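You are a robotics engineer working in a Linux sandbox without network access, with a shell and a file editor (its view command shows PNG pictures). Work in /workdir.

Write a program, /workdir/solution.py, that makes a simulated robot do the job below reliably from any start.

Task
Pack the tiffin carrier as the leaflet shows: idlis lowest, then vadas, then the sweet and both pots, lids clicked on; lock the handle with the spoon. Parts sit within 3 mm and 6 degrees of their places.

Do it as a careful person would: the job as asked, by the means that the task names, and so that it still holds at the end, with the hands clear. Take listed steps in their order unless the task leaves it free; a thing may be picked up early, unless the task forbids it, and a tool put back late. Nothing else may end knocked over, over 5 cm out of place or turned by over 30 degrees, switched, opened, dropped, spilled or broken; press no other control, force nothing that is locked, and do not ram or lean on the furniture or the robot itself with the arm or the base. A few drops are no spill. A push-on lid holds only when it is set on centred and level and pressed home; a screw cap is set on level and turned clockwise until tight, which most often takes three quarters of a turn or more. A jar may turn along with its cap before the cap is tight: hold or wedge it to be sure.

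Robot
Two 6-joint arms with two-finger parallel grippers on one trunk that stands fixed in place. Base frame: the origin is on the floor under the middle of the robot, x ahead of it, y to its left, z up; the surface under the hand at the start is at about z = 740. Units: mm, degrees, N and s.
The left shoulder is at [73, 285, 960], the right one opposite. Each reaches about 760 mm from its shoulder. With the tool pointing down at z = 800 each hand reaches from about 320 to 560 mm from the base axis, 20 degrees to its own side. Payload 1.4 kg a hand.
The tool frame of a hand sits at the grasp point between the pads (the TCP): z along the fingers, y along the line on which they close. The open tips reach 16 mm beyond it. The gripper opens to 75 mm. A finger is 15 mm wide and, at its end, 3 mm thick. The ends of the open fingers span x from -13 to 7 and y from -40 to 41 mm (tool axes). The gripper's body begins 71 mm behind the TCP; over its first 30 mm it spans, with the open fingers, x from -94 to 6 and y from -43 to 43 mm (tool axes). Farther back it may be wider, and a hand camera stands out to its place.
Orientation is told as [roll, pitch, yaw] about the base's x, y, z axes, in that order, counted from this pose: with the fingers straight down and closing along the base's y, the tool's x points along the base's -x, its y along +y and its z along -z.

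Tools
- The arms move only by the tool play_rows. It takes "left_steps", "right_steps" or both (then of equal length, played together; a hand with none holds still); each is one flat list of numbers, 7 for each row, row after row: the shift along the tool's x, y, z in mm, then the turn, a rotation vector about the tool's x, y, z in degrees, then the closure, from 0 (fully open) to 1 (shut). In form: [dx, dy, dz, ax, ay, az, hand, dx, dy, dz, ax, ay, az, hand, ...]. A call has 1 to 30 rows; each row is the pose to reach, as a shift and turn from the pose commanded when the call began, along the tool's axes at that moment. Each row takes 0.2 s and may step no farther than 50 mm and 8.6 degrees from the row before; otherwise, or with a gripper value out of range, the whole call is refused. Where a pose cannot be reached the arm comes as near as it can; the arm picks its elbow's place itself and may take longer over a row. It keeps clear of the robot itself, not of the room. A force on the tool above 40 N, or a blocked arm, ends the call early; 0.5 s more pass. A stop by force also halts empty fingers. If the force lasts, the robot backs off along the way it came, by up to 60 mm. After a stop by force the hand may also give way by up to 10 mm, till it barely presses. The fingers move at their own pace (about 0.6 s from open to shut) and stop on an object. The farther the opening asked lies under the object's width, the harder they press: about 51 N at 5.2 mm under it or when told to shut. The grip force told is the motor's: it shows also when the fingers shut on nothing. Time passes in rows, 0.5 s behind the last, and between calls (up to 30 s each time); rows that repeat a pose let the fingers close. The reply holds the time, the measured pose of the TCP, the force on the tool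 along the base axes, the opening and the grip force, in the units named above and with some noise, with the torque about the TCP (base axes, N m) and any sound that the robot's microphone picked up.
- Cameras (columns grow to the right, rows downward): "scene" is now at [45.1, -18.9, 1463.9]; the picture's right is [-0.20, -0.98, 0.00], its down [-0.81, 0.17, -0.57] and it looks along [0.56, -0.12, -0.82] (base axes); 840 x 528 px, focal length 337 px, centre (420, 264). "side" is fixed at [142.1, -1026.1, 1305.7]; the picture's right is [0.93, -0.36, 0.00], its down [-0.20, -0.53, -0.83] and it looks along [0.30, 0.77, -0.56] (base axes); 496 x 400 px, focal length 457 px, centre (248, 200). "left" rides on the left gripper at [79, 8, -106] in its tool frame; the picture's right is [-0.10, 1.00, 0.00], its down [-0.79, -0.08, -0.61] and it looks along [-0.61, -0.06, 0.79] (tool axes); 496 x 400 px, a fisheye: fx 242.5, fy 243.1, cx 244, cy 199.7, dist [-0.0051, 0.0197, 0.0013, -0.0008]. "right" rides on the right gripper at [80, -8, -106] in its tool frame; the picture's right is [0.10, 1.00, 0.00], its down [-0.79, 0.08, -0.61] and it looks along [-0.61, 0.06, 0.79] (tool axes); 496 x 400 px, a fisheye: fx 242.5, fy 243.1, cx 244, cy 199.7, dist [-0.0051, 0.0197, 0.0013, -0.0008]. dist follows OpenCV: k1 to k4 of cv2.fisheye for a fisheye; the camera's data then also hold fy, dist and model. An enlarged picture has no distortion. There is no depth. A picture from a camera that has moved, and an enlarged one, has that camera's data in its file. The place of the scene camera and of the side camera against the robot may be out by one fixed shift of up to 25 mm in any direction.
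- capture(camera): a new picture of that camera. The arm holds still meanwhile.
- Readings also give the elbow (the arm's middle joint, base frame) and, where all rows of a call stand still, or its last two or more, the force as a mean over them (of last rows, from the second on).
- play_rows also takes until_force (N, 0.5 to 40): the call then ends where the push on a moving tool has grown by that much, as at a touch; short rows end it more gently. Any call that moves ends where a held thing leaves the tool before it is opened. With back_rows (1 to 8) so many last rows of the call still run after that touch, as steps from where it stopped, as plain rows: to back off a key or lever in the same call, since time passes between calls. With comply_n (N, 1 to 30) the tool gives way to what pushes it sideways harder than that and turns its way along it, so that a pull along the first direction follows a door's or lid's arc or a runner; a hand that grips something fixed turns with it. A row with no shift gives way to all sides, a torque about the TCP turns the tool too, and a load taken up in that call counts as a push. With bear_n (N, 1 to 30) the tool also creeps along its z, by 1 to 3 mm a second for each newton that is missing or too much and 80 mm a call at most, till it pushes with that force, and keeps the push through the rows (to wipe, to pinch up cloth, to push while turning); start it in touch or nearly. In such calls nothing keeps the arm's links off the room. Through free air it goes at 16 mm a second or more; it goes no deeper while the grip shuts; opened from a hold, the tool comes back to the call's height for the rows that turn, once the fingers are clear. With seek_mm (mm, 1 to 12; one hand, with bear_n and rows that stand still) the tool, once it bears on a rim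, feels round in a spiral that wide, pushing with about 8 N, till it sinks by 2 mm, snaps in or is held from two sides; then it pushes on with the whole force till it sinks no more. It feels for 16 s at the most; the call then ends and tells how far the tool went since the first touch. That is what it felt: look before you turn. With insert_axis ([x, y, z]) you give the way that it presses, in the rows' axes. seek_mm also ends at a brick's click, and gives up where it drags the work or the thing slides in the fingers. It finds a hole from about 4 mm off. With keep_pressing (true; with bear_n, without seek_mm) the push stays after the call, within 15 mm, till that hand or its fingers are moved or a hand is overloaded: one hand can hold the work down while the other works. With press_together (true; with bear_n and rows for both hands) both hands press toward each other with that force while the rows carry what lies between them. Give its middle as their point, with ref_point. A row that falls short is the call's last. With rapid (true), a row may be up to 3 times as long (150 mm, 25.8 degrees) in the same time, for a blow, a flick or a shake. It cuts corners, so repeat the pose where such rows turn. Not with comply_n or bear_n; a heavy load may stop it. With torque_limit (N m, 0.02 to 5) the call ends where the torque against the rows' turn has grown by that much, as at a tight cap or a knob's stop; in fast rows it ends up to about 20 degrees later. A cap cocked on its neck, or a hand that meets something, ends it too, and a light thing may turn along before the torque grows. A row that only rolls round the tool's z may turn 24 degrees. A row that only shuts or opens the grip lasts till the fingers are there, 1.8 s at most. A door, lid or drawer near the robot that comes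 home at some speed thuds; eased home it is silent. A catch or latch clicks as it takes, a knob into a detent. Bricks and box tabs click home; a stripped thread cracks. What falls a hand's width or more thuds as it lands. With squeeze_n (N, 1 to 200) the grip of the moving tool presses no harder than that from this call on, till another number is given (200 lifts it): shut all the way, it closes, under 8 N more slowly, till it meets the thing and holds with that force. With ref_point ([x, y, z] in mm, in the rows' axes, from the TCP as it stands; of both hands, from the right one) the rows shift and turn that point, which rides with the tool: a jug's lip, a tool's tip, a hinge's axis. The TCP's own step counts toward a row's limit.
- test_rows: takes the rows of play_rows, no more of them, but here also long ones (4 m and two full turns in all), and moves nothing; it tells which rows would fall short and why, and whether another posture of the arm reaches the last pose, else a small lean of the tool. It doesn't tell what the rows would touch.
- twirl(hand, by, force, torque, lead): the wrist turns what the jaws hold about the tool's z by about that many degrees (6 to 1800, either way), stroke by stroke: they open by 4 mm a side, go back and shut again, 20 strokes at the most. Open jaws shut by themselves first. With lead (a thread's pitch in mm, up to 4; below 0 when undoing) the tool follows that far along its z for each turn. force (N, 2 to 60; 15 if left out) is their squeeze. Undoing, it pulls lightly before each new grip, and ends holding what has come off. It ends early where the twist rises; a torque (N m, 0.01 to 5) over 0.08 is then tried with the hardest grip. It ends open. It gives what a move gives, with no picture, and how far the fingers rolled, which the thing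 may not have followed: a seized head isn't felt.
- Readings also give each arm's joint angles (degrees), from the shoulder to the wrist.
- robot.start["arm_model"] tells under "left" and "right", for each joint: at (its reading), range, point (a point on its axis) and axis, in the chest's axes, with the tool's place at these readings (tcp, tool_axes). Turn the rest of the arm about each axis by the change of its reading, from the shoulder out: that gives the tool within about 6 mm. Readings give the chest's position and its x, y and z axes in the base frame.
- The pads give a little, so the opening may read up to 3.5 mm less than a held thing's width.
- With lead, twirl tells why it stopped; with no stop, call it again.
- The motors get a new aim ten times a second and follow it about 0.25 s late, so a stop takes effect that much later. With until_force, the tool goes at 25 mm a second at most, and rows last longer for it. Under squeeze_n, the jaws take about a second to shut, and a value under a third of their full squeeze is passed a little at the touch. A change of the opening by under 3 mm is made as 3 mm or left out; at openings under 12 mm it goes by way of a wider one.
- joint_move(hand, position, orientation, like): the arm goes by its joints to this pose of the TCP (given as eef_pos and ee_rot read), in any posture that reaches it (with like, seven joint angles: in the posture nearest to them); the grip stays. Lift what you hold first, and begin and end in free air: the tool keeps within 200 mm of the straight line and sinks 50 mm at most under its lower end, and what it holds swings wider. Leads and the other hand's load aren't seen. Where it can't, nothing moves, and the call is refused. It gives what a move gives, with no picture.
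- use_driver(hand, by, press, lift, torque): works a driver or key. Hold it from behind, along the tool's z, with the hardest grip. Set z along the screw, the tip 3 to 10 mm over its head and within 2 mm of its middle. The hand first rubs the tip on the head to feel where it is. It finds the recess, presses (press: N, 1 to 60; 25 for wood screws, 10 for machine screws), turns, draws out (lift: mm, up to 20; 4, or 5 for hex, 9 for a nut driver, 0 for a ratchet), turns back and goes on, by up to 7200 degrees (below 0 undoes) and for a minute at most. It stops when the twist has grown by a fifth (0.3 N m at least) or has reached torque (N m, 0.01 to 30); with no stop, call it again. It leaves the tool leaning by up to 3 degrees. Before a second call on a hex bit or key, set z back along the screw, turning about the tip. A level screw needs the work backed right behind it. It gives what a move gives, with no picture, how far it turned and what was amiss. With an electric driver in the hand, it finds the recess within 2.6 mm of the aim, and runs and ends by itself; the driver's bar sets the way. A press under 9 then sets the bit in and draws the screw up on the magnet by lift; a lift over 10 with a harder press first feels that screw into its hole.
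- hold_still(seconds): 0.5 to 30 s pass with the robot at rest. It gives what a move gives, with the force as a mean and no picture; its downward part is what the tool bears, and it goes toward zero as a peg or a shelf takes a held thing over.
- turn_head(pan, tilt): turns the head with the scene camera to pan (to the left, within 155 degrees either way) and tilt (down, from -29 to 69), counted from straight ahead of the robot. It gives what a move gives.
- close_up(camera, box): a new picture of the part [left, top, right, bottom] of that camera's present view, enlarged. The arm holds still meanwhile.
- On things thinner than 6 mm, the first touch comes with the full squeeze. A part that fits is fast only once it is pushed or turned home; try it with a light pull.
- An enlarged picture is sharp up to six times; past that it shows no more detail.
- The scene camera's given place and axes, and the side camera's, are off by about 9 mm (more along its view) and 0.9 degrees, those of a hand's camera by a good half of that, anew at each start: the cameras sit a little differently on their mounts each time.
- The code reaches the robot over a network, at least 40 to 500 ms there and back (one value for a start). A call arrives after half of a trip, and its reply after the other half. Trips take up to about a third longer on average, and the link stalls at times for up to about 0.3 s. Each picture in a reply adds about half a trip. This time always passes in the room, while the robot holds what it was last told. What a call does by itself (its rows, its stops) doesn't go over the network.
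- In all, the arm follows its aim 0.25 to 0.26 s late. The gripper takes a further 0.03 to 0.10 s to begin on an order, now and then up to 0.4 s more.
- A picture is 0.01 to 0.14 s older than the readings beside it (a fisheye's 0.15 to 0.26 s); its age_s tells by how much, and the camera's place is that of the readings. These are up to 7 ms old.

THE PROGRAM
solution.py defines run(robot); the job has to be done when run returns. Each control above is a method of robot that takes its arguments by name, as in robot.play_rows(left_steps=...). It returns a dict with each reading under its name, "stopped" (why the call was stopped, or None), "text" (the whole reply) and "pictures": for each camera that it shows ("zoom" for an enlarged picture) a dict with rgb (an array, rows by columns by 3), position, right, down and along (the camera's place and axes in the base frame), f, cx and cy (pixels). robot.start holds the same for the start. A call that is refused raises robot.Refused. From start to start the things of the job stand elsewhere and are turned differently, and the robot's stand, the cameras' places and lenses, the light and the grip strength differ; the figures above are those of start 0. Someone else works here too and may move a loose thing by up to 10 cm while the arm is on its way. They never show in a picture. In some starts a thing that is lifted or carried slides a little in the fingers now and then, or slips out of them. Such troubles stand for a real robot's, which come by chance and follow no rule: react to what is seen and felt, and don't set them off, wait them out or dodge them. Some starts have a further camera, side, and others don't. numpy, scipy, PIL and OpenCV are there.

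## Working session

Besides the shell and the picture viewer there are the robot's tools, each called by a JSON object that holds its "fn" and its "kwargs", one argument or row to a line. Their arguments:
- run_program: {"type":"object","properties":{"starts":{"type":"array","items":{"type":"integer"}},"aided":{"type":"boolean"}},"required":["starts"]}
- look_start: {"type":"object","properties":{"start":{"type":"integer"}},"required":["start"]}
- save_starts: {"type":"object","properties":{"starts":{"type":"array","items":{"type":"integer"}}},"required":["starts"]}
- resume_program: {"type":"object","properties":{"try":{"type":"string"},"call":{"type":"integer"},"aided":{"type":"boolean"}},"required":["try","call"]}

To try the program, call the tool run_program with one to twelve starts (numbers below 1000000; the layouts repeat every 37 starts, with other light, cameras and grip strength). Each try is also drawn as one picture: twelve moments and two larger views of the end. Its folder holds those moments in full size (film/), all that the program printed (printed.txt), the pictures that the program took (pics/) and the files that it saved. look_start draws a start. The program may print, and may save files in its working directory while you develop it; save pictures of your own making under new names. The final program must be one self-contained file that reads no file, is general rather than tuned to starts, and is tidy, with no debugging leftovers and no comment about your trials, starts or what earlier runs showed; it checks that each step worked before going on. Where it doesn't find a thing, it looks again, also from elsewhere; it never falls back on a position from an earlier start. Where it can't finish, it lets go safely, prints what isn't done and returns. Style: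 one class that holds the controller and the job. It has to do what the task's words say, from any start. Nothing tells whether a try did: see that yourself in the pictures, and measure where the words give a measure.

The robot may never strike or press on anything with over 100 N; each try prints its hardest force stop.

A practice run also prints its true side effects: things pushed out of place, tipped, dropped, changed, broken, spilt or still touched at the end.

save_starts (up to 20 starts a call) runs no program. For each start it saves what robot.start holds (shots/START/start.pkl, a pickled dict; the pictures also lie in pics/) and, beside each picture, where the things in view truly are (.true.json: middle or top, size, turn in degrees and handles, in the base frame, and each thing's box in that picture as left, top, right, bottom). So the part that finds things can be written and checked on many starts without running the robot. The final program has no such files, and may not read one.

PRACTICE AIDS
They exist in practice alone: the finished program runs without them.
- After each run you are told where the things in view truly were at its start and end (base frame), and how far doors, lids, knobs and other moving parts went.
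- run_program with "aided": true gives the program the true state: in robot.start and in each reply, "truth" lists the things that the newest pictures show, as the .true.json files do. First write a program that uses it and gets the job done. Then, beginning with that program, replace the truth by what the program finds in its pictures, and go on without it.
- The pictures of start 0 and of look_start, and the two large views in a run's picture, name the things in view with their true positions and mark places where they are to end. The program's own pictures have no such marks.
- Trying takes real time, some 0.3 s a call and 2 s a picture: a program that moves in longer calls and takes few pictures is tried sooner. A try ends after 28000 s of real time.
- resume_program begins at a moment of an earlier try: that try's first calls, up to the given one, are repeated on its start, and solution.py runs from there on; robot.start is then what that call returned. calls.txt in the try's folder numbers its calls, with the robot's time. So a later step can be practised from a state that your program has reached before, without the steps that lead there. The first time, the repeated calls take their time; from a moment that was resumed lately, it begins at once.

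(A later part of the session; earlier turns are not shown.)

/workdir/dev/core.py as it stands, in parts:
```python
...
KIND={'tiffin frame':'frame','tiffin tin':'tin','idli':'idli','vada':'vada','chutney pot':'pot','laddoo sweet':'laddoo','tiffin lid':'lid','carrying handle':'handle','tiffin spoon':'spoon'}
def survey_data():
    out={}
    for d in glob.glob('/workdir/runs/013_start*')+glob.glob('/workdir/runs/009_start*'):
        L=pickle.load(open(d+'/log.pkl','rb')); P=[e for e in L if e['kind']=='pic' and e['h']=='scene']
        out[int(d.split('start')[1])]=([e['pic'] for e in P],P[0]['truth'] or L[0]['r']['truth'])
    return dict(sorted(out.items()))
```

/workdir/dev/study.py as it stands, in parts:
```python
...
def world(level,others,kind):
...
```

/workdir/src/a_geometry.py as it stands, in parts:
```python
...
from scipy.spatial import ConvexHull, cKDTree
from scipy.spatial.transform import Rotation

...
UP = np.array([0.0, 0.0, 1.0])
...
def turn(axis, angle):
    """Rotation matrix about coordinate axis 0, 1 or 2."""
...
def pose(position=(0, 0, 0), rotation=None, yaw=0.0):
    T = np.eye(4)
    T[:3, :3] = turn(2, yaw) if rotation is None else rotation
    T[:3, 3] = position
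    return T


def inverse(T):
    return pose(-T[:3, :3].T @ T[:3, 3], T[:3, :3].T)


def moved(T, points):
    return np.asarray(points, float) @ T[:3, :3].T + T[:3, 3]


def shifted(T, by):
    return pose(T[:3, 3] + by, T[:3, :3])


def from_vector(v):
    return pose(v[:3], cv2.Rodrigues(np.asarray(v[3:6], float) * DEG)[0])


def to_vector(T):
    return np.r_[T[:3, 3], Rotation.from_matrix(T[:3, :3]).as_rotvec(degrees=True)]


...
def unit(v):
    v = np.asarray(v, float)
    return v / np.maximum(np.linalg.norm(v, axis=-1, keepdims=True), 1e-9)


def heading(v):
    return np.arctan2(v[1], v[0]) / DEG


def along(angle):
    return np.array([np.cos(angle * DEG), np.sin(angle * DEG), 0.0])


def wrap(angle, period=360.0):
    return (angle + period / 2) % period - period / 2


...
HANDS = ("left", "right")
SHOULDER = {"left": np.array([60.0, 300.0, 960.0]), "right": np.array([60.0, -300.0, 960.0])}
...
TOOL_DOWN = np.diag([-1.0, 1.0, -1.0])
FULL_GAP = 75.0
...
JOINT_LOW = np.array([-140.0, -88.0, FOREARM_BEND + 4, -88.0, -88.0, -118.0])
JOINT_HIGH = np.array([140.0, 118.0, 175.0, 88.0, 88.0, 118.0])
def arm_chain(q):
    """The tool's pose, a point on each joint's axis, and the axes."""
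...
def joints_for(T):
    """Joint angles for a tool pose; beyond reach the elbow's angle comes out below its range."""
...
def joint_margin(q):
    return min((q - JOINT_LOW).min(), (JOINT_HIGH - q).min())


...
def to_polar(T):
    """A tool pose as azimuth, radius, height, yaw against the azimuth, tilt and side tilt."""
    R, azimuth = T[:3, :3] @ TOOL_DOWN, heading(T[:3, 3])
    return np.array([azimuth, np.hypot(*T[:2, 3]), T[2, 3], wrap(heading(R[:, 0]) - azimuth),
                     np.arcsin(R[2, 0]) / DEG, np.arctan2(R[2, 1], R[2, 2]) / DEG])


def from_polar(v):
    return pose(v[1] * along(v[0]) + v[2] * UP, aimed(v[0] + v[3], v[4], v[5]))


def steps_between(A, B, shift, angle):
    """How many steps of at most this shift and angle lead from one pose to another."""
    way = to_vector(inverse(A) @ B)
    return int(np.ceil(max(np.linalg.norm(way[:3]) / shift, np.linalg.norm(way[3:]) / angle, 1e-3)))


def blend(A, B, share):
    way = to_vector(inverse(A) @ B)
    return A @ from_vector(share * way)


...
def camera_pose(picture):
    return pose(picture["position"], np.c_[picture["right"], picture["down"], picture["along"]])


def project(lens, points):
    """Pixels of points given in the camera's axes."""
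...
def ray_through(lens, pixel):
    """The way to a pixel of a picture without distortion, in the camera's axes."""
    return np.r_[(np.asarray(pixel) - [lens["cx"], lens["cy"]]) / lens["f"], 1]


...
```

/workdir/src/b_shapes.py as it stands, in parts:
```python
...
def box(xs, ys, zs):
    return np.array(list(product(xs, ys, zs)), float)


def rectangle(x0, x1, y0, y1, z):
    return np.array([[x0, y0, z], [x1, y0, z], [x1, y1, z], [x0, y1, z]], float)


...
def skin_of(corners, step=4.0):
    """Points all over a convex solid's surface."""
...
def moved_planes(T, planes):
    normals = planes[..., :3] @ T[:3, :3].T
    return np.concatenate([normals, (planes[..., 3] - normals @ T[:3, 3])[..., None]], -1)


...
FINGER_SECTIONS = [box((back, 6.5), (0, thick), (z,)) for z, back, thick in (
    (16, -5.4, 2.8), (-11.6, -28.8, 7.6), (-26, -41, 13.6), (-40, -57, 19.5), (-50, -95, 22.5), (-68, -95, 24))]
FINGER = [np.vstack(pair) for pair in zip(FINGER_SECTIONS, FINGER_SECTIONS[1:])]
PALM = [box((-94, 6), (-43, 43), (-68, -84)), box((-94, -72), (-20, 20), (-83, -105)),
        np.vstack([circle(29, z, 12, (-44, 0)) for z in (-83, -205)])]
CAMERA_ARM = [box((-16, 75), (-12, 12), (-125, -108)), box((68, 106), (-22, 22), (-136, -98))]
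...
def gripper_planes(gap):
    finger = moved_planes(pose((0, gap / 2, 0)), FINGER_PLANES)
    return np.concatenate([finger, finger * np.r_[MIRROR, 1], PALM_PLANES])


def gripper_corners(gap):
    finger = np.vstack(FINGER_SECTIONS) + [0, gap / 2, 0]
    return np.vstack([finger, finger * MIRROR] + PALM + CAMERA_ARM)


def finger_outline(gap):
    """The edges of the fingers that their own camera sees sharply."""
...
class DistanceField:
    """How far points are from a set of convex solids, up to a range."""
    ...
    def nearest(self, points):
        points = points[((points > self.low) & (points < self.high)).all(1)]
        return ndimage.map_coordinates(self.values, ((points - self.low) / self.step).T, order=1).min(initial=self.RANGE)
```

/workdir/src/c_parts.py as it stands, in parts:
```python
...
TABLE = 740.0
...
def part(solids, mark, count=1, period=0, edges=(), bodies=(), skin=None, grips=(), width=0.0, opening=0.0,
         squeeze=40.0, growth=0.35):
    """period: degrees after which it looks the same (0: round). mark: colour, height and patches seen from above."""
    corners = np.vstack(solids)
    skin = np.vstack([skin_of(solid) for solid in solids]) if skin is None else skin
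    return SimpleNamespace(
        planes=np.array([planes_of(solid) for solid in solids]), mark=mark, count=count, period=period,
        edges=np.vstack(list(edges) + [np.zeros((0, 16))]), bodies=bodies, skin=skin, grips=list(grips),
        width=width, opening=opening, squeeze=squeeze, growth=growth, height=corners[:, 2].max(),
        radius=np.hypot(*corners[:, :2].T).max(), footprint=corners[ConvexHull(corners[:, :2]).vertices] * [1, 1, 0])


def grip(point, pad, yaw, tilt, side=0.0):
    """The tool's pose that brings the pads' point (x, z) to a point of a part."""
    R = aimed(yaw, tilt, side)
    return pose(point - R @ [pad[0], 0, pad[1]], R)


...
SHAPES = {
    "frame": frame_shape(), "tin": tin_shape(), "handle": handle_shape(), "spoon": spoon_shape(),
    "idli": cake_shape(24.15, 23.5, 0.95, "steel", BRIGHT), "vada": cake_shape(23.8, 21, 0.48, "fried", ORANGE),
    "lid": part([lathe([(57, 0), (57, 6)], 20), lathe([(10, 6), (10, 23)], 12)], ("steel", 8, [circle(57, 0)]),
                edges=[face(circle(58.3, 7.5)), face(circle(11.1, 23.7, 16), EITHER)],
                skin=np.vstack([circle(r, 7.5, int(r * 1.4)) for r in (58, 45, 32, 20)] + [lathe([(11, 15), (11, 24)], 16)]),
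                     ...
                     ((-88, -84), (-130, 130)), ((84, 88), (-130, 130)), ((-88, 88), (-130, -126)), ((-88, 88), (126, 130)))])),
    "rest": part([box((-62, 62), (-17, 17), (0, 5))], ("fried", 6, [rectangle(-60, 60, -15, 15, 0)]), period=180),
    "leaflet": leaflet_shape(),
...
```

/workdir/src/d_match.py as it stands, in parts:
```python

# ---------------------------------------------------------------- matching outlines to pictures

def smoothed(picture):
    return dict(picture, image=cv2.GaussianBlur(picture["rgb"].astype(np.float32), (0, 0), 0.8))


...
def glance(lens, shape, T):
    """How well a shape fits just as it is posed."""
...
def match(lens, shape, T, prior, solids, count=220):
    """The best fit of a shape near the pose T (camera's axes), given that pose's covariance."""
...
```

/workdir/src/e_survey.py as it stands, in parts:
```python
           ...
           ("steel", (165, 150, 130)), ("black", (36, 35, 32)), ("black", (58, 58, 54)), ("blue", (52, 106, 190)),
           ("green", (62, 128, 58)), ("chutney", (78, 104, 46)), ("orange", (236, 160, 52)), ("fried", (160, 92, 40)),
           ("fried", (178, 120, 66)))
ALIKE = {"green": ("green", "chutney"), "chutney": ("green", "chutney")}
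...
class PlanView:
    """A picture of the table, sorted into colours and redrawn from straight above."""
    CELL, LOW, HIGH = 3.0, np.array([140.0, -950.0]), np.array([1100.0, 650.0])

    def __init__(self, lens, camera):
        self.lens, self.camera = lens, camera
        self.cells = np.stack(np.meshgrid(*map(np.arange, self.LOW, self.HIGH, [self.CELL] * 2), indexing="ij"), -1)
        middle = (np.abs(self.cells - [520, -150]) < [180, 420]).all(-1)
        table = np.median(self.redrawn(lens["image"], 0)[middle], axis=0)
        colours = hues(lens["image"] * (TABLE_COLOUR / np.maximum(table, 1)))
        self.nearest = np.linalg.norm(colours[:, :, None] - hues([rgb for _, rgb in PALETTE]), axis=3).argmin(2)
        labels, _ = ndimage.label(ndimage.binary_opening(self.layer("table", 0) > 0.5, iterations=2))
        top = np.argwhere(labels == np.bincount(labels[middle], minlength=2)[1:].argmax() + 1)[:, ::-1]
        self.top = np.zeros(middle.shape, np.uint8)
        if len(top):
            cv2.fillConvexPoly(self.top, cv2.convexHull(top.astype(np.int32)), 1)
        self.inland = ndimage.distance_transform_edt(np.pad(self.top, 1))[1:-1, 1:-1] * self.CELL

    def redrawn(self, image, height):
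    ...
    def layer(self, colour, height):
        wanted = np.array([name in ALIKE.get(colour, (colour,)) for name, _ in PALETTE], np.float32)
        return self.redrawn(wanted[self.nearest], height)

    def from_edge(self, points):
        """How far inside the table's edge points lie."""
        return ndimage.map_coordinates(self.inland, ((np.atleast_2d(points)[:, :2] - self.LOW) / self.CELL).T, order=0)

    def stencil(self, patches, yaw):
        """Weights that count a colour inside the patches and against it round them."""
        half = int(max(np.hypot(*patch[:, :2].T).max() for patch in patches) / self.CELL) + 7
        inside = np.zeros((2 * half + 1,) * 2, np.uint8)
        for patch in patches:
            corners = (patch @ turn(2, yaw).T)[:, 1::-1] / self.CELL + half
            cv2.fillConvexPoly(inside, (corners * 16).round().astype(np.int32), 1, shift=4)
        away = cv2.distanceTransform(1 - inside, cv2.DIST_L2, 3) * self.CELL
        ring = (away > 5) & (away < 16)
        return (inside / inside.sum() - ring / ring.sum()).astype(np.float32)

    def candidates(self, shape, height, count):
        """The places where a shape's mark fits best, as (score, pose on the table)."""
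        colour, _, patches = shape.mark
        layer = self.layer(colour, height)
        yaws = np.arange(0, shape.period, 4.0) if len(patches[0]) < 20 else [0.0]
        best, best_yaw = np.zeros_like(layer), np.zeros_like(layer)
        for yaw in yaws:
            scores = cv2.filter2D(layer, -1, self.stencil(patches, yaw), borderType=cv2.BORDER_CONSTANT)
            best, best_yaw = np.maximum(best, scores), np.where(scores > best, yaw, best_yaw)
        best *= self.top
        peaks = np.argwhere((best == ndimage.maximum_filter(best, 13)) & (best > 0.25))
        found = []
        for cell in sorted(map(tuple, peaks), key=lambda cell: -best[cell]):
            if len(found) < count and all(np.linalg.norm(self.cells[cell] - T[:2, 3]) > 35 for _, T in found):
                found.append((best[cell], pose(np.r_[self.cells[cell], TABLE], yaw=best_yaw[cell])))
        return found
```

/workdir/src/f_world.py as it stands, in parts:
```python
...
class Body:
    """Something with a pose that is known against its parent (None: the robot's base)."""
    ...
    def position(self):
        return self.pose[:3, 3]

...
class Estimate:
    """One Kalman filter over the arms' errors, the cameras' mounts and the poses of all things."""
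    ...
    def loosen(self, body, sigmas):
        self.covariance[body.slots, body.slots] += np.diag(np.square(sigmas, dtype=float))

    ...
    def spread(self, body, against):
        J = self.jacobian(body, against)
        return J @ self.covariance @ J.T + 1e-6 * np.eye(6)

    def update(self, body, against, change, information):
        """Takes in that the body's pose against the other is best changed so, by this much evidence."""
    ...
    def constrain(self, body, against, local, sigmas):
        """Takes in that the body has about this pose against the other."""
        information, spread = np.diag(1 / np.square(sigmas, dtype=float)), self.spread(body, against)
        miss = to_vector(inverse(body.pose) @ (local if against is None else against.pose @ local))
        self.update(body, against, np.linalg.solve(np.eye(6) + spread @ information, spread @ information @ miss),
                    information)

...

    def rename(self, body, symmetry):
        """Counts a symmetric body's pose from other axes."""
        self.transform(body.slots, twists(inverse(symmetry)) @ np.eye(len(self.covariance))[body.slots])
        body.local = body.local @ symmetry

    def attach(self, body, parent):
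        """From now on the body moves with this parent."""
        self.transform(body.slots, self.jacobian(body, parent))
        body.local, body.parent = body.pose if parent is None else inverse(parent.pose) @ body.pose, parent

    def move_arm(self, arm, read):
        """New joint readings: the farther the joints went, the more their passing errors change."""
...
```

View /tmp/m.png

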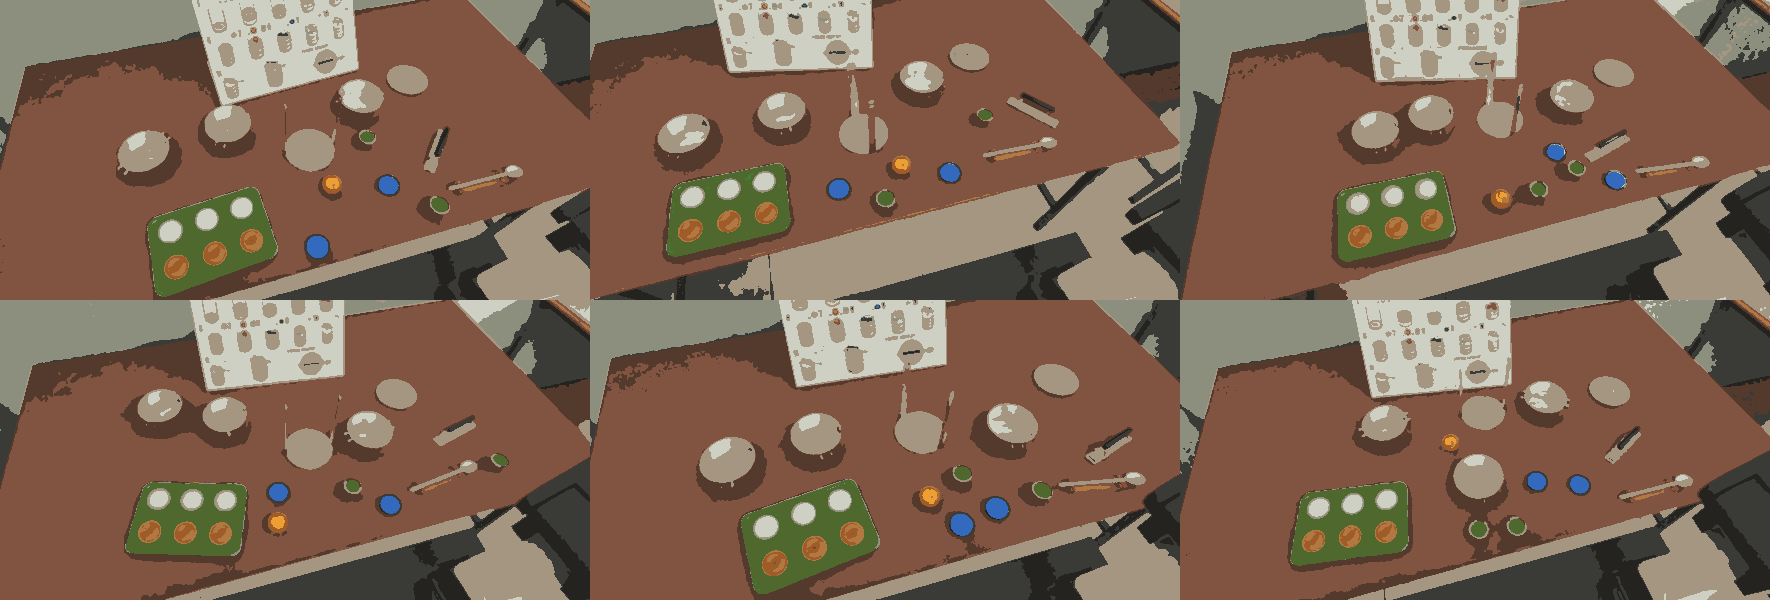

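```bash
cd /workdir; python - <<'EOF'
p='src/e_survey.py'; s=open(p).read()
s=s.replace('''("orange", (236, 160, 52)), ("fried", (160, 92, 40)),
           ("fried", (178, 120, 66)))''','''("orange", (236, 160, 52)), ("orange", (205, 132, 36)),
           ("fried", (160, 92, 40)), ("fried", (178, 120, 66)))''')
s=s.replace("np.array([140.0, -950.0]), np.array([1100.0, 650.0])","np.array([150.0, -900.0]), np.array([1050.0, 560.0])")
s=s.replace('''        self.inland = ndimage.distance_transform_edt(np.pad(self.top, 1))[1:-1, 1:-1] * self.CELL
''','')
i=s.index('    def from_edge'); j=s.index('    def stencil')
s=s[:i]+'''    def space(self, things, edge=True):
        """A function that tells how far points lie from these things and from the table's edge."""
        free = self.top.copy() if edge else np.ones_like(self.top)
        for thing in things:
            corners = (moved(thing.pose, thing.shape.footprint)[:, :2] - self.LOW)[:, ::-1] / self.CELL
            cv2.fillConvexPoly(free, corners.round().astype(np.int32), 0)
        distance = cv2.distanceTransform(free, cv2.DIST_L2, 5) * self.CELL
        return lambda points: ndimage.map_coordinates(
            distance, ((np.atleast_2d(points)[:, :2] - self.LOW) / self.CELL).T, order=1)

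'''+s[j:]
s=s.replace("layer = self.layer(colour, height)","layer = self.layer(colour, height) * self.top").replace("shape.period, 4.0)","shape.period, 5.0)")
s+='''

def recognise(lens, camera, shape, T):
    """Tries a shape at about this pose in an enlarged picture; returns how well it fits, and its pose."""
    fit = None
    for turned in (0.1, 4.0) if shape.period else (0.1,):
        if fit is not None and len(shape.mark[2][0]) >= 20:
            T = max((T @ pose(yaw=yaw) for yaw in np.arange(0, shape.period, 3.0)),
                    key=lambda guess: glance(lens, shape, inverse(camera) @ guess))
        fit = match(lens, shape, inverse(camera) @ T, np.diag(np.square([6, 6, 7, 0.6, 0.6, turned])), ())
        if fit is None:
            return 0.0, T
        T = T @ from_vector(fit.change)
    return fit.score - 0.01 * fit.change[2] ** 2 / 49, T
'''
open(p,'w').write(s)
p='src/c_parts.py'; s=open(p).read()
s=s.replace('''("fried", 6, [rectangle(-60, 60, -15, 15, 0)]), period=180)''','''None, count=0)''')
s=s.replace('''        radius=np.hypot(*corners[:, :2].T).max(), footprint''','''        radius=np.hypot(*corners[:, :2].T).max(), breadth=corners[:, 1].max(),
        footprint''')
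open(p,'w').write(s)
EOF
cat > src/g_control.py <<'EOF'


# ---------------------------------------------------------------- the robot and its job

class Trouble(Exception):
    """A step did not work."""


class Slipped(Trouble):
    """A thing is no longer in the fingers."""


def raised(T, height):
    return shifted(T, height * UP)


def turns_of(shape):
    """The turns after which a shape looks the same."""
    return [pose(yaw=yaw) for yaw in np.arange(0, 360, shape.period or 10)]


class TiffinPacker:
    PARKED = {"left": [70, -10, 105, 70, 0, 0], "right": [-85, -10, 105, 70, 0, 0]}
    HEAD_POSES = ((-15, 55), (-38, 58), (8, 58))
    FREE = 1e3

    def __init__(self, robot):
        self.robot, self.world, self.things, self.buried = robot, Estimate(), [], set()
        self.arms, self.cameras, self.lenses, self.mounts, self.command = {}, {}, {}, {}, {}
        self.held = dict.fromkeys(HANDS)
        self.closure = dict.fromkeys(HANDS, 0.0)
        self.lead = {hand: np.zeros(6) for hand in HANDS}
        self.fields = DistanceField(FINGER, 1.5), DistanceField(PALM + CAMERA_ARM, 3.0)
        self.reply, self.view, self.frame = robot.start, None, None
        for hand in HANDS:
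            shoulder = self.world.add(Body(pose(SHOULDER[hand])), [10, 5, 5, 0.5, 0.8, 0.2])
            self.arms[hand] = self.world.add(Arm(shoulder), np.r_[Arm.OFFSET, Arm.PLAY])
            self.lenses[hand], self.command[hand] = robot.start["pictures"][hand], self.reading(hand)
            self.mounts[hand] = inverse(self.reading(hand)) @ camera_pose(self.lenses[hand])
            self.cameras[hand] = self.world.add(Body(self.mounts[hand], self.arms[hand]), [6, 6, 6, 0.45, 0.45, 0.45])
        self.cameras["scene"] = self.world.add(Body(np.eye(4)), np.ones(6))
        self.take_in(robot.start)

    # ------------------------------------------------------------ moving

    def reading(self, hand):
        R = Rotation.from_euler("xyz", self.reply[hand + "_ee_rot"], degrees=True).as_matrix()
        return pose(self.reply[hand + "_eef_pos"], R @ TOOL_DOWN)

    def take_in(self, reply):
        self.reply = reply
        for hand, arm in self.arms.items():
            self.world.move_arm(arm, joints_for(shifted(self.reading(hand), -SHOULDER[hand])))
            arm.gap = reply[hand + "_finger_gap"]

    def joints(self, hand, T):
        """What the joints read when the tool truly is at T."""
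        arm = self.arms[hand]
        return joints_for(inverse(arm.parent.pose) @ T) - arm.offsets

    def play(self, hand, path, **options):
        """Moves the tool through true poses, one row for each; returns whether it ran to the end."""
        aims = []
        for T in path:
            q = np.clip(self.joints(hand, T) + self.lead[hand], JOINT_LOW - 2, JOINT_HIGH + 2)
            aim, last = shifted(arm_chain(q)[0], SHOULDER[hand]), aims[-1] if aims else self.command[hand]
            count = steps_between(last, aim, 45, 8)
            aims += [blend(last, aim, (i + 1) / count) for i in range(count)]
        for first in range(0, len(aims), 20):
            rows = [np.r_[to_vector(inverse(self.command[hand]) @ aim), self.closure[hand]]
                    for aim in aims[first:first + 20]]
            self.take_in(self.robot.play_rows(**{hand + "_steps": np.ravel(rows).tolist()}, **options))
            self.command[hand] = aims[first + len(rows) - 1]
            if self.reply["stopped"] or "bear_n" in options:
                self.command[hand], self.lead[hand] = self.reading(hand), np.zeros(6)
            self.check_hold(hand)
            if self.reply["stopped"]:
                return False
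        return True

    def check_hold(self, hand):
        thing = self.held[hand]
        if thing is not None and (self.arms[hand].gap < 0.5 * thing.shape.width - 4
                                  or "left the tool" in (self.reply["stopped"] or "")):
            self.let_go(hand)
            raise Slipped(f"the {thing.kind} slipped out of the fingers")

    def glide(self, hand, T, step=12.0, **options):
        """Moves in a straight line, by so many millimetres a row."""
        start = self.arms[hand].pose
        count = steps_between(start, T, step, 4)
        return self.play(hand, [blend(start, T, (i + 1) / count) for i in range(count)], **options)

    def miss(self, hand, T):
        way = to_vector(inverse(self.arms[hand].pose) @ T)
        return np.hypot(np.linalg.norm(way[:3]), np.linalg.norm(way[3:]))

    def settle(self, hand, T, within=0.8, tries=6):
        """The soft joints stop short; lets the command lead until the tool is there."""
        for _ in range(tries):
            miss = self.miss(hand, T)
            if miss < within:
                break
            self.lead[hand] += min(0.6, 3 / miss) * (self.joints(hand, T) - self.arms[hand].read)
            self.play(hand, [T])
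        return self.miss(hand, T)

    def reach(self, hand, T, within=0.8, step=8.0, tries=6):
        if self.miss(hand, T) > 3:
            self.glide(hand, T, step)
        return self.settle(hand, T, within, tries)

    def set_gap(self, hand, gap, **options):
        """Works the fingers while the arm's command stays as it is."""
        self.closure[hand] = float(np.clip(1 - gap / FULL_GAP, 0, 1))
        self.take_in(self.robot.play_rows(**{hand + "_steps": ([0.0] * 6 + [self.closure[hand]]) * 2}, **options))

    def let_go(self, hand):
        thing, self.held[hand] = self.held[hand], None
        if thing is not None:
            self.world.attach(thing, None)

    # ------------------------------------------------------------ keeping clear

    def links(self, hand, q):
        """Balls that cover the forearm and the wrist: their middles and radii."""
        arm = self.arms[hand]
        _, (_, _, elbow, pitch, wrist, _), axes = arm_chain(q + arm.offsets)
        middles = np.vstack([np.linspace(elbow, pitch, 7), wrist, wrist + 65 * axes[4]])
        return moved(arm.parent.pose, middles), np.array([50] * 7 + [42, 45])

    def obstacles(self, hand, without=(), near=None):
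        """Points on all that the hand must not touch, the other arm included."""
        other = HANDS[hand == "left"]
        middles, radii = self.links(other, self.arms[other].read)
        points = [(middles[:, None] + radii[:, None, None] * BALL).reshape(-1, 3),
                  moved(self.arms[other].pose, GRIPPER_SKIN)]
        points += [moved(thing.pose, thing.shape.skin) for thing in self.things if thing is not self.held[hand]
                   and thing not in without and not (thing in self.buried and thing.kind != "tin")]
        points = np.vstack(points)
        return points if near is None else points[np.linalg.norm((points - near)[:, :2], axis=1) < 330]

    def clearance(self, hand, T, gap, points, own=None, floor=-np.inf):
        """The least room round the arm in mm, with nearness to a joint's stop counted in.

        own are points that only the fingers may touch. Stops early once the room is under floor.
        """
        q = self.joints(hand, T)
        heights = moved(T, gripper_corners(gap))[:, 2] - TABLE
        room = min(3 * (joint_margin(q) - 1), 30 * heights[:48].min(), heights[48:].min() - 2)
        if room <= max(floor, 0):
            return room
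        local = moved(inverse(T), points)
        room = min(room, self.fields[0].nearest(np.c_[local[:, 0], np.abs(local[:, 1]) - gap / 2, local[:, 2]]))
        if room <= floor:
            return room
        if own is not None:
            points, local = np.vstack([points, own]), np.vstack([local, moved(inverse(T), own)])
        middles, radii = self.links(hand, q)
        tall = points[points[:, 2] > (middles[:, 2] - radii).min() - 30][::2]
        return min(room, self.fields[1].nearest(local) - 1,
                   (cdist(middles, tall).min(1, initial=self.FREE) - radii).min())

    def room_along(self, hand, poses, gap, points, own=None, floor=-np.inf):
        room = np.inf
        for T in poses:
            room = min(room, self.clearance(hand, T, gap, points, own, floor))
            if room <= floor:
                break
        return room

    def routes(self, hand, goal):
        """Ways to a goal, the short ones first, as lists of poses about 20 mm or 5 degrees apart."""
        shoulder = self.arms[hand].parent.position
        start, end = (to_polar(shifted(T, -shoulder)) for T in (self.arms[hand].pose, goal))

        def within_reach(v, height, radius=np.inf):
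            v = np.r_[v[0], min(v[1], radius), max(v[2], height), v[3:]]
            while v[1] > 250 and self.joints(hand, shifted(from_polar(v), shoulder))[2] < JOINT_LOW[2] + 3:
                v[1] -= 8
            return v

        top = max(start[2], end[2])
        corners = [[]] + [[within_reach(start, top + rise), within_reach(end, top + rise)] for rise in (0, 40, 90)]
        for height, radius in product((10, 55, 110), (np.inf, 380, 300)):
            corners.append([within_reach(start, height), within_reach(start, height, radius),
                            within_reach(end, height, radius), within_reach(end, height)])
        for vias in corners:
            path = []
            for a, b in zip([start] + vias, vias + [end]):
                count = max(steps_between(from_polar(a), from_polar(b), 20, 5), int(np.abs(b - a)[[0, 3]].max() / 5))
                path += list(np.linspace(a, b, count + 1)[1:]) if np.abs(b - a).max() > 0.01 else []
            yield [shifted(from_polar(v), shoulder) for v in path or [end]]

    def travel(self, hand, goal):
        """Goes to a pose by a way that keeps the hand and its load clear of everything."""
        arm, load, points = self.arms[hand], self.held[hand], self.obstacles(hand)
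        tree = cKDTree(points)

        def room(T):
            free = self.clearance(hand, T, arm.gap, points)
            if load is None or free < 0:
                return free
            skin = moved(T @ load.local, load.shape.skin[::1 + len(load.shape.skin) // 200])
            return min(free, tree.query(skin, distance_upper_bound=40)[0].min() - 1, skin[:, 2].min() - TABLE)

        ends = [(T[:3, 3], 0.7 * room(T) - 1) for T in (arm.pose, goal)]
        best, best_spare = None, -12.0
        for path in self.routes(hand, goal):
            spare = np.inf
            for T in path:
                need = min([22] + [least + 0.12 * np.linalg.norm(T[:3, 3] - at) for at, least in ends])
                free = room(T)
                spare = min(spare, free - need if free > min(need, 1) else -np.inf)
                if spare <= best_spare:
                    break
            if spare > best_spare:
                best, best_spare = path, spare
            if spare >= 0:
                break
        if best is None:
            raise Trouble(f"no clear way for the {hand} arm")
        if load is not None and len(best) > 2:
            best = [blend(arm.pose, best[0], 0.4)] + best[:-1] + [blend(best[-2], best[-1], 0.6), best[-1]]
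        self.lead[hand] *= 0.5
        if not self.play(hand, best):
            raise Trouble(f"the {hand} arm was stopped on its way: {self.reply['stopped']}")

    def park(self, hand):
        arm = self.arms[hand]
        if np.abs(arm.read - self.PARKED[hand]).max() > 6:
            self.travel(hand, arm.parent.pose @ arm_chain(self.PARKED[hand] + arm.offsets)[0])

    def make_way(self, hand):
        """Takes the other arm out of this one's room."""
        self.park(HANDS[hand == "left"])
EOF
cat > src/h_look.py <<'EOF'

    # ------------------------------------------------------------ looking

    def picture(self, camera, centre=None, half=0.0):
        """A whole picture, or one enlarged to half millimetres round a point."""
        if centre is None:
            lens = self.robot.capture(camera=camera)["pictures"][camera]
        else:
            whole, point = self.lenses[camera], moved(inverse(self.cameras[camera].pose), centre)
            size = np.array(whole["rgb"].shape[1::-1], float)
            reach = np.clip(half * whole["f"] / np.linalg.norm(point), size[1] / 12, 0.36 * size[1])
            reach = reach * np.array([size[0] / size[1] if camera == "scene" else 1, 1])
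            middle = np.clip(project(whole, point)[0], reach + 1, size - reach - 1)
            lens = self.robot.close_up(camera=camera, box=np.r_[middle - reach, middle + reach].tolist())["pictures"]["zoom"]
        if camera in HANDS:
            read = camera_pose(lens) @ inverse(self.mounts[camera])
            self.world.move_arm(self.arms[camera], joints_for(shifted(read, -SHOULDER[camera])))
        return smoothed(lens)

    def screens(self, camera):
        """The solids that can hide things, in a camera's axes."""
        into = inverse(self.cameras[camera].pose)
        planes = [moved_planes(into @ arm.pose, gripper_planes(arm.gap)) for arm in self.arms.values()]
        planes += [moved_planes(into @ thing.pose, thing.shape.planes) for thing in self.things
                   if thing not in self.buried and np.linalg.norm(thing.position - self.cameras[camera].position) < (
                       2000 if camera == "scene" else 520)]
        return np.concatenate(planes)

    def measure(self, camera, lens, body, shape, screens, least=0.42):
        """Matches one shape in a picture and takes in the result, if it is convincing."""
        eye = self.cameras[camera]
        fit = match(lens, shape, inverse(eye.pose) @ body.pose, self.world.spread(body, eye), screens)
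        if fit is None or fit.line.share < 0.22 or fit.score < least or fit.surprise > 36:
            return None
        self.world.update(body, eye, fit.change, fit.information)
        return fit

    def look(self, camera, things, centre=None, half=0.0):
        """Takes a picture and measures these things in it, in turn; returns those that were found."""
        lens, screens = self.picture(camera, centre, half), self.screens(camera)
        return [thing for thing in things if self.measure(camera, lens, thing, thing.shape, screens)]

    def look_at(self, camera, thing, also=()):
        """Looks closely at one thing; allows for its having been nudged. Returns whether it is there."""
        middle = moved(thing.pose, 0.5 * thing.shape.height * UP)
        doubt = np.sqrt(np.trace(self.world.spread(thing, self.cameras[camera])[:3, :3]))
        half = np.hypot(thing.shape.radius, 0.5 * thing.shape.height) + 22 + 2 * doubt
        lens, screens = self.picture(camera, middle, half), self.screens(camera)
        for other in also:
            self.measure(camera, lens, other, other.shape, screens)
        if self.measure(camera, lens, thing, thing.shape, screens):
            return True
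        self.world.loosen(thing, [5, 5, 3, 4, 4, 5] if thing in self.held.values() else [7, 7, 0.3, 0.1, 0.1, 7])
        return bool(self.measure(camera, lens, thing, thing.shape, screens, least=0.5))

    def loose(self, *kinds):
        """The things of these kinds that are not yet packed."""
        return [thing for thing in self.things if thing.kind in kinds and thing.parent is None]

    def rest_on(self, thing, support, height, within=0.3):
        """Takes in that a thing stands level at this height on the table (None) or on another thing."""
        local = thing.pose if support is None else inverse(support.pose) @ thing.pose
        self.world.constrain(thing, support, pose(np.r_[local[:2, 3], height], yaw=heading(local[:, 0])),
                             [self.FREE, self.FREE, within, within / 2, within / 2, self.FREE])

    def turn_head(self, pan, tilt):
        self.take_in(self.robot.turn_head(pan=pan, tilt=tilt))
        self.lenses["scene"] = self.picture("scene")
        self.world.put(self.cameras["scene"], camera_pose(self.lenses["scene"]), [14, 14, 14, 0.8, 0.8, 0.8])

    def sightings(self, kinds):
        """Finds things of these kinds on the table, each place once, the surest first: kind, pose, picture."""
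        eye = self.cameras["scene"].pose
        self.view = PlanView(self.picture("scene"), eye)
        packed = self.frame is not None and any(thing.parent is self.frame for thing in self.things)
        zooms, trials = [], []
        for kind in kinds:
            shape = SHAPES[kind]
            spare = 5 - shape.count if kind in ("tin", "lid", "frame") else 2 * (kind in ("handle", "spoon"))
            for score, T in self.view.candidates(shape, shape.mark[1], shape.count + spare):
                if not shape.grips:
                    trials.append((2 + score, kind, T, None))
                    continue
                T = raised(T, {"spoon": 11, "idli": 4, "vada": 4}.get(kind, 0))
                middle = moved(T, shape.mark[1] * UP)
                zoom = next((lens for at, lens in zooms if np.linalg.norm(project(lens, moved(inverse(eye), middle))
                                                                        - at) < 120), None)
                if zoom is None:
                    zoom = self.picture("scene", middle, 200)
                    zooms.append((project(zoom, moved(inverse(eye), middle)), zoom))
                fit, T = recognise(zoom, eye, shape, T)
                if fit > 0.4 and not (packed and np.linalg.norm((T[:3, 3] - self.frame.position)[:2]) < 75):
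                    trials.append((fit + 0.3 * score, kind, T, zoom))
        found = []
        for _, kind, T, zoom in sorted(trials, key=lambda trial: -trial[0]):
            room = SHAPES[kind].count - sum(thing.kind == kind and thing.parent is not None for thing in self.things)
            sight = unit(T[:3, 3] + SHAPES[kind].mark[1] * UP - eye[:3, 3])
            if sum(kind == other[0] for other in found) < room and all(
                    np.linalg.norm(sight - other[3]) > 0.025 or not (zoom and other[2]) for other in found):
                found.append((kind, T, zoom, sight))
        return [each[:3] for each in found]

    def survey(self, kinds):
        """Brings the list of things up to date with the head camera; returns the things it saw."""
        for hand in HANDS:
            self.park(hand)
        eye, seen = self.cameras["scene"], []
        sightings = self.sightings(kinds)
        apart = lambda thing, T: np.linalg.norm((thing.position - T[:3, 3])[:2])
        for kind, T, zoom in sorted(sightings, key=lambda s: min((apart(t, s[1]) for t in self.loose(s[0])), default=0)):
            known = [thing for thing in self.loose(kind) if thing not in seen]
            thing = min(known, key=lambda thing: apart(thing, T), default=None)
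            if thing is None:
                thing = self.world.add(Body(T, kind=kind), np.ones(6))
                self.things.append(thing)
            seen.append(thing)
            if known and zoom is None:
                continue
            self.world.put(thing, inverse(eye.pose) @ T, [8, 8, 8, 2, 2, 3], eye)
            self.world.attach(thing, None)
            self.stand(thing)
            if zoom is not None:
                self.measure("scene", zoom, thing, thing.shape, ())
        return seen

    def stand(self, thing):
        """Takes in at what height a loose thing stands: on the table, on the tray or on the spoon's rest."""
        height = 0.0
        for below in self.loose("tray", "rest"):
            local = moved(inverse(below.pose), thing.position)
            if below is not thing and (np.abs(local[:2]) < below.shape.footprint[:, :2].max(0)).all():
                height = {"tray": 4.0, "rest": 11.0}[below.kind]
        self.rest_on(thing, None, TABLE + height, 0.6 if height else 0.25)

    def find_all(self):
        """Finds every thing of the job, from other places of the head if need be."""
        kinds = sorted((kind for kind, shape in SHAPES.items() if shape.count), key=lambda kind: bool(SHAPES[kind].grips))
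        for pan, tilt in self.HEAD_POSES:
            self.turn_head(pan, tilt)
            self.survey(kinds)
            missing = [kind for kind in kinds if len(self.loose(kind)) < SHAPES[kind].count]
            if not missing:
                self.frame = self.loose("frame")[0]
                return
        raise Trouble("did not find: " + ", ".join(missing))

    def find_again(self, thing):
        kinds = ("frame", "tin", "lid") if thing.kind in ("frame", "tin", "lid") else (thing.kind,)
        for attempt, (pan, tilt) in enumerate(self.HEAD_POSES):
            if attempt:
                self.turn_head(pan, tilt)
            if thing in self.survey(kinds):
                return
        raise Trouble(f"lost the {thing.kind}")

    def viewpoint(self, hand, centre, ways, distances):
        """The tool pose with most room from which the camera sees a point along one of these ways."""
        points, mount, options = self.obstacles(hand, near=centre), self.cameras[hand].local, []
        azimuth = heading(centre - SHOULDER[hand])
        for way, distance, off_axis, yaw in product(ways, distances, (6, 18), range(-90, 91, 15)):
            sight, across = turn(1, -off_axis) @ UP, along(azimuth + yaw + 90)
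            R = Rotation.align_vectors([unit(way), across], [sight, (0, 1, 0)], [np.inf, 1])[0].as_matrix()
            T = pose(centre - distance * unit(way) - R @ mount[:3, 3], R)
            cost = 0.03 * abs(yaw) + 0.02 * distance + 0.01 * self.miss(hand, T)
            options.append((min(self.clearance(hand, T, self.arms[hand].gap, points), 25) - cost, cost, T))
        value, cost, T = max(options, key=lambda option: option[0])
        return T if value + cost > 8 else None

    def calibrate(self, hand):
        """Learns how the camera sits on the hand and how far the joints are off their readings."""
        arm, inward = self.arms[hand], -20 if hand == "left" else 10
        self.make_way(hand)
        for i, (swing, yaw, tilt, side) in enumerate(((0, 0, 8, 0), (0, 60, 20, 0), (0, -60, 5, 0), (10, 0, 30, 20))):
            polar = [inward + swing, 340 + 3 * tilt, 35, yaw, tilt, side]
            self.travel(hand, shifted(from_polar(polar), SHOULDER[hand]))
            if i < 3:
                self.set_gap(hand, (18, 45, 72)[i])
                lens = self.picture(hand, moved(arm.pose, [-8, 0, -5]), 30 + 0.8 * arm.gap)
                self.measure(hand, lens, arm, finger_outline(arm.gap), (), least=0.5)
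            near = [thing for thing in self.things if thing.shape.grips
                    and np.linalg.norm(thing.position - self.cameras[hand].position) < 520]
            rank = {"tin": 0, "lid": 0, "cap": 1, "laddoo": 1, "frame": 1, "handle": 2}
            self.look(hand, sorted(near, key=lambda thing: rank.get(thing.kind, 3)))
EOF
cat > src/i_carry.py <<'EOF'

    # ------------------------------------------------------------ choosing grips and places

    def hover(self, thing, grip):
        """How far above a grip the fingertips are well clear of the thing."""
        return min(thing.shape.height, 60 + grip[2, 3]) - moved(grip, [0, 0, 16])[2] + 24

    def best_of(self, hand, thing, grip, poses, points, rises, gap):
        """Of these poses of a thing, the one in which a grip has most room: that room and the pose."""
        best = (-5.0, None)
        for T in sorted(poses, key=lambda T: abs(wrap(heading(-(T @ grip)[:, 0]) - heading(T[:3, 3] - SHOULDER[hand])))):
            own = moved(T, thing.shape.skin[::3]) if thing.shape.height > 45 else None
            room = self.room_along(hand, [raised(T @ grip, rises[0])], gap, points, own, best[0])
            if room > best[0]:
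                room = min(room, self.room_along(hand, [raised(T @ grip, rise) for rise in rises[1:]], gap, points,
                                                 None, best[0]))
            if room > best[0]:
                best = (room, T)
            if room > 14:
                break
        return best

    def ways_to_take(self, thing, ways, at=None):
        """Rates hands and grips for a thing as it lies, or as it would lie at another pose."""
        at = thing.pose if at is None else at
        points = {hand: self.obstacles(hand, [thing], at[:3, 3]) for hand in {way.hand for way in ways}}
        rated = []
        for way in ways:
            rise = self.hover(thing, way.grip)
            room, T = self.best_of(way.hand, thing, way.grip, [at @ S for S in turns_of(thing.shape)],
                                   points[way.hand], (0, rise, rise / 2), thing.shape.opening)
            if T is not None:
                rated.append(SimpleNamespace(**{**vars(way), "take_room": room, "symmetry": inverse(at) @ T}))
        return rated

    def ways_to_put(self, thing, ways, place, rise):
        """Rates hands and grips for setting a thing down at a place, coming from this high above."""
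        points = {hand: self.obstacles(hand, [thing], place[:3, 3]) for hand in {way.hand for way in ways}}
        rated = []
        for way in ways:
            room, T = self.best_of(way.hand, thing, way.grip, [place @ S for S in turns_of(thing.shape)],
                                   points[way.hand], (0, rise, rise / 3, 2 * rise / 3), thing.shape.width + 6)
            if T is not None:
                rated.append(SimpleNamespace(**{**vars(way), "put_room": room, "place": T}))
        return rated

    def all_ways(self, thing, hands=HANDS):
        return [SimpleNamespace(hand=hand, grip=grip) for hand in hands for grip in thing.shape.grips]

    def spots(self, thing, keep_free=()):
        """Free places on the table for a thing, those with most room round them and nearest the middle first."""
        shape, space = thing.shape, self.view.space([other for other in self.things if other is not thing])
        spine = np.outer(np.linspace(-1, 1, 7), [shape.footprint[:, 0].max() - shape.breadth, 0, 0])
        options = []
        for x, y, yaw in product(range(260, 640, 20), range(-520, 420, 20), range(0, shape.period or 1, 30)):
            T = pose((x, y, TABLE), yaw=yaw)
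            if space(T[:3, 3])[0] < shape.breadth + 18:
                continue
            room = min([space(moved(T, spine)).min() - shape.breadth] + [
                np.linalg.norm((moved(T, spine) - centre)[:, :2], axis=1).min() - radius - shape.breadth
                for centre, radius in keep_free])
            if room > 18:
                options.append((min(room, 45) - 0.08 * np.linalg.norm(T[:3, 3] - thing.position), T))
        return [T for _, T in sorted(options, key=lambda option: -option[0])]

    def move_aside(self, thing, wanted=None, keep_free=()):
        """Moves a thing to a free spot, from which one of the wanted ways can take it."""
        ways = sorted(self.ways_to_take(thing, self.all_ways(thing)), key=lambda way: -way.take_room)
        if not ways or ways[0].take_room < 2:
            return self.pull_nearer(thing)
        ways = [way for way in ways if way.take_room >= min(8, 0.7 * ways[0].take_room)]
        ways = ways[::1 + len(ways) // 10]
        for spot in self.spots(thing, keep_free)[:600]:
            if wanted and not any(way.take_room > 8 for way in self.ways_to_take(thing, wanted[:4], spot)):
                continue
            way = max(self.ways_to_put(thing, ways, spot, 40), key=lambda way: min(way.put_room, way.take_room), default=None)
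            if way is not None and way.put_room > 8:
                if self.take(thing, way):
                    self.put_on_table(way.hand, way.place)
                return None
        raise Trouble(f"no free spot for the {thing.kind}")

    def fetch(self, thing, place, rise, hands=HANDS, grips=None):
        """Takes a thing up in a grip that suits its place, by way of the table if need be; returns that way."""
        for _ in range(6):
            ways = self.all_ways(thing, hands) if grips is None else [
                SimpleNamespace(hand=hand, grip=grip) for hand in hands for grip in grips]
            ways = sorted(self.ways_to_put(thing, ways, place(), rise), key=lambda way: -way.put_room)
            if not ways or ways[0].put_room < 1:
                raise Trouble(f"no grip suits the {thing.kind}'s place")
            ways = [way for way in ways if way.put_room >= min(9, ways[0].put_room - 2.5)]
            way = max(self.ways_to_take(thing, ways), default=None,
                      key=lambda way: min(way.take_room, 8) + min(way.put_room, 12) + 0.05 * min(way.take_room, 20))
            if way is None or way.take_room < 3:
                self.move_aside(thing, ways)
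            elif self.take(thing, way):
                way.turned = inverse(place()) @ way.place
                way.turned = pose(yaw=round(heading(way.turned[:, 0]) / 10) * 10)
                return way
        raise Trouble(f"could not take up the {thing.kind}")

    # ------------------------------------------------------------ taking and putting

    def take(self, thing, way):
        """Grips a thing and lifts it; returns False, knowing anew where it lies, if that did not work."""
        hand, arm, shape = way.hand, self.arms[way.hand], thing.shape
        self.make_way(hand)
        self.world.rename(thing, way.symmetry)
        planned, rise = thing.pose @ way.grip, self.hover(thing, way.grip)
        self.travel(hand, raised(planned, rise))
        self.set_gap(hand, shape.opening)
        for height in (rise, rise, min(rise, 18)):
            if height < rise or self.miss(hand, raised(thing.pose @ way.grip, height)) > 6:
                self.reach(hand, raised(thing.pose @ way.grip, height), within=1.5)
            if not self.look_at(hand, thing) and height == rise:
                self.find_again(thing)
                return False
            if height == rise and np.linalg.norm((thing.pose @ way.grip - planned)[:3, 3]) > 14:
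                return False
        self.reach(hand, thing.pose @ way.grip, step=5)
        self.set_gap(hand, 0, squeeze_n=shape.squeeze)
        if not max(shape.width - 6, 0.4) < arm.gap < shape.width + 5:
            self.set_gap(hand, shape.opening)
            self.glide(hand, raised(arm.pose, rise))
            self.world.loosen(thing, [6, 6, 0.2, 0.1, 0.1, 6])
            return False
        self.world.attach(thing, arm)
        self.held[hand] = thing
        self.world.loosen(thing, [1, 1, 0.6, 1.5, 1.5, 1.5])
        self.glide(hand, raised(arm.pose, 30), step=6)
        return self.look_at(hand, thing)

    def tool_for(self, hand, place):
        """Where the tool has to be for its load to be at a place."""
        return place @ inverse(self.held[hand].local)

    def release(self, hand, rise, extra=6.0):
        """Opens the fingers a little and draws the hand straight up."""
        arm = self.arms[hand]
        self.let_go(hand)
        self.set_gap(hand, arm.gap + extra)
        self.glide(hand, raised(arm.pose, 12), step=3)
        self.glide(hand, raised(arm.pose, rise - 12), step=8)

    def put_on_table(self, hand, place):
        thing = self.held[hand]
        self.travel(hand, raised(self.tool_for(hand, place), 35))
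        self.look_at(hand, thing)
        self.reach(hand, raised(self.tool_for(hand, place), 6), within=1.5)
        self.glide(hand, raised(self.tool_for(hand, place), -2), step=2)
        self.release(hand, self.hover(thing, inverse(thing.local)), 16)
        self.world.loosen(thing, [2, 2, 3, 3, 3, 2])
        self.stand(thing)
        if not self.look_at(hand, thing):
            self.find_again(thing)

    def pull_nearer(self, thing):
        raise Trouble(f"the {thing.kind} is out of reach")
EOF
cat >> src/b_shapes.py <<'EOF'


GRIPPER_SKIN = np.vstack([skin_of(solid, 12) for solid in PALM + CAMERA_ARM + [
    np.vstack(FINGER_SECTIONS[::3]) * [1, side, 1] + [0, side * FULL_GAP / 4, 0] for side in (-1, 1)]])
BALL = unit([point for point in box(*[np.linspace(-1, 1, 5)] * 3) if np.abs(point).max() == 1])
EOF
sed -i 's/^from scipy.spatial.transform import Rotation/from scipy.spatial.distance import cdist\nfrom scipy.spatial.transform import Rotation/' src/a_geometry.py
cat > dev/t_rec.py <<'EOF'
exec(open('/workdir/dev/core.py').read())
class R:
    def __init__(s,P): s.P=P; s.start=pickle.load(open('/workdir/shots/0/start.pkl','rb')); s.n=0
    def turn_head(s,**k): return s.start
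    def capture(s,camera): return dict(pictures={camera:s.P[0]})
    def close_up(s,camera,box):
        s.n+=1; c=s.P[0]; u=(np.array(box[:2])+box[2:])/2; r=ray_through(c,u)
        return dict(pictures=dict(zoom=min(s.P[1:],key=lambda z:np.abs((project(z,r)[0]-[420,264])/[420,264]).max())))
F=None
for s,(P,tr) in survey_data().items():
    if len(P)<5 or (len(sys.argv)>1 and str(s) not in sys.argv[1:]): continue
    r=R(P); J=TiffinPacker(r); J.park=lambda h:0; t0=time.time()
    try: J.find_all()
    except Trouble as e: print(e)
    pairs=[(t,min(J.loose(KIND[t['name']]),key=lambda b:np.linalg.norm(b.position[:2]-t['centre'][:2]),default=None)) for t in tr]
    pairs=[p for p in pairs if p[1]]
    e=np.array([b.position[:2]-t['centre'][:2] for t,b in pairs]); m=np.median(e,0)
    print(s,round(time.time()-t0),r.n,'shift',m,[(b.kind,(d-m).round()) for (t,b),d in zip(pairs,e) if np.linalg.norm(d-m)>12],
      [(b.kind[0],round(wrap(heading(b.pose[:,0])-t['yaw']-180,b.shape.period))) for t,b in pairs if b.shape.period],
      [(b.kind,b.position[:2].round(),round(heading(b.pose[:,0]))) for b in J.loose('leaflet')],flush=True)
    pickle.dump(([(b.kind,b.pose) for b in J.things],J.view.top),open(f'/workdir/dev/layout{s}.pkl','wb'))
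EOF
(python dev/t_rec.py 0 3 5 7 8 9 > /tmp/a.txt 2>&1 &  python dev/t_rec.py 10 11 13 16 17 18 > /tmp/b.txt 2>&1; wait); cat /tmp/a.txt /tmp/b.txt
```

```text
Traceback (most recent call last):
  File "/workdir/dev/t_rec.py", line 1, in <module>
    exec(open('/workdir/dev/core.py').read())
    ~~~~^^^^^^^^^^^^^^^^^^^^^^^^^^^^^^^^^^^^^
  File "<string>", line 3, in <module>
  File "/workdir/src/h_look.py", line 4
    def picture(self, camera, centre=None, half=0.0):
IndentationError: unexpected indent
Traceback (most recent call last):
  File "/workdir/dev/t_rec.py", line 1, in <module>
    exec(open('/workdir/dev/core.py').read())
    ~~~~^^^^^^^^^^^^^^^^^^^^^^^^^^^^^^^^^^^^^
  File "<string>", line 3, in <module>
  File "/workdir/src/h_look.py", line 4
    def picture(self, camera, centre=None, half=0.0):
IndentationError: unexpected indent
```

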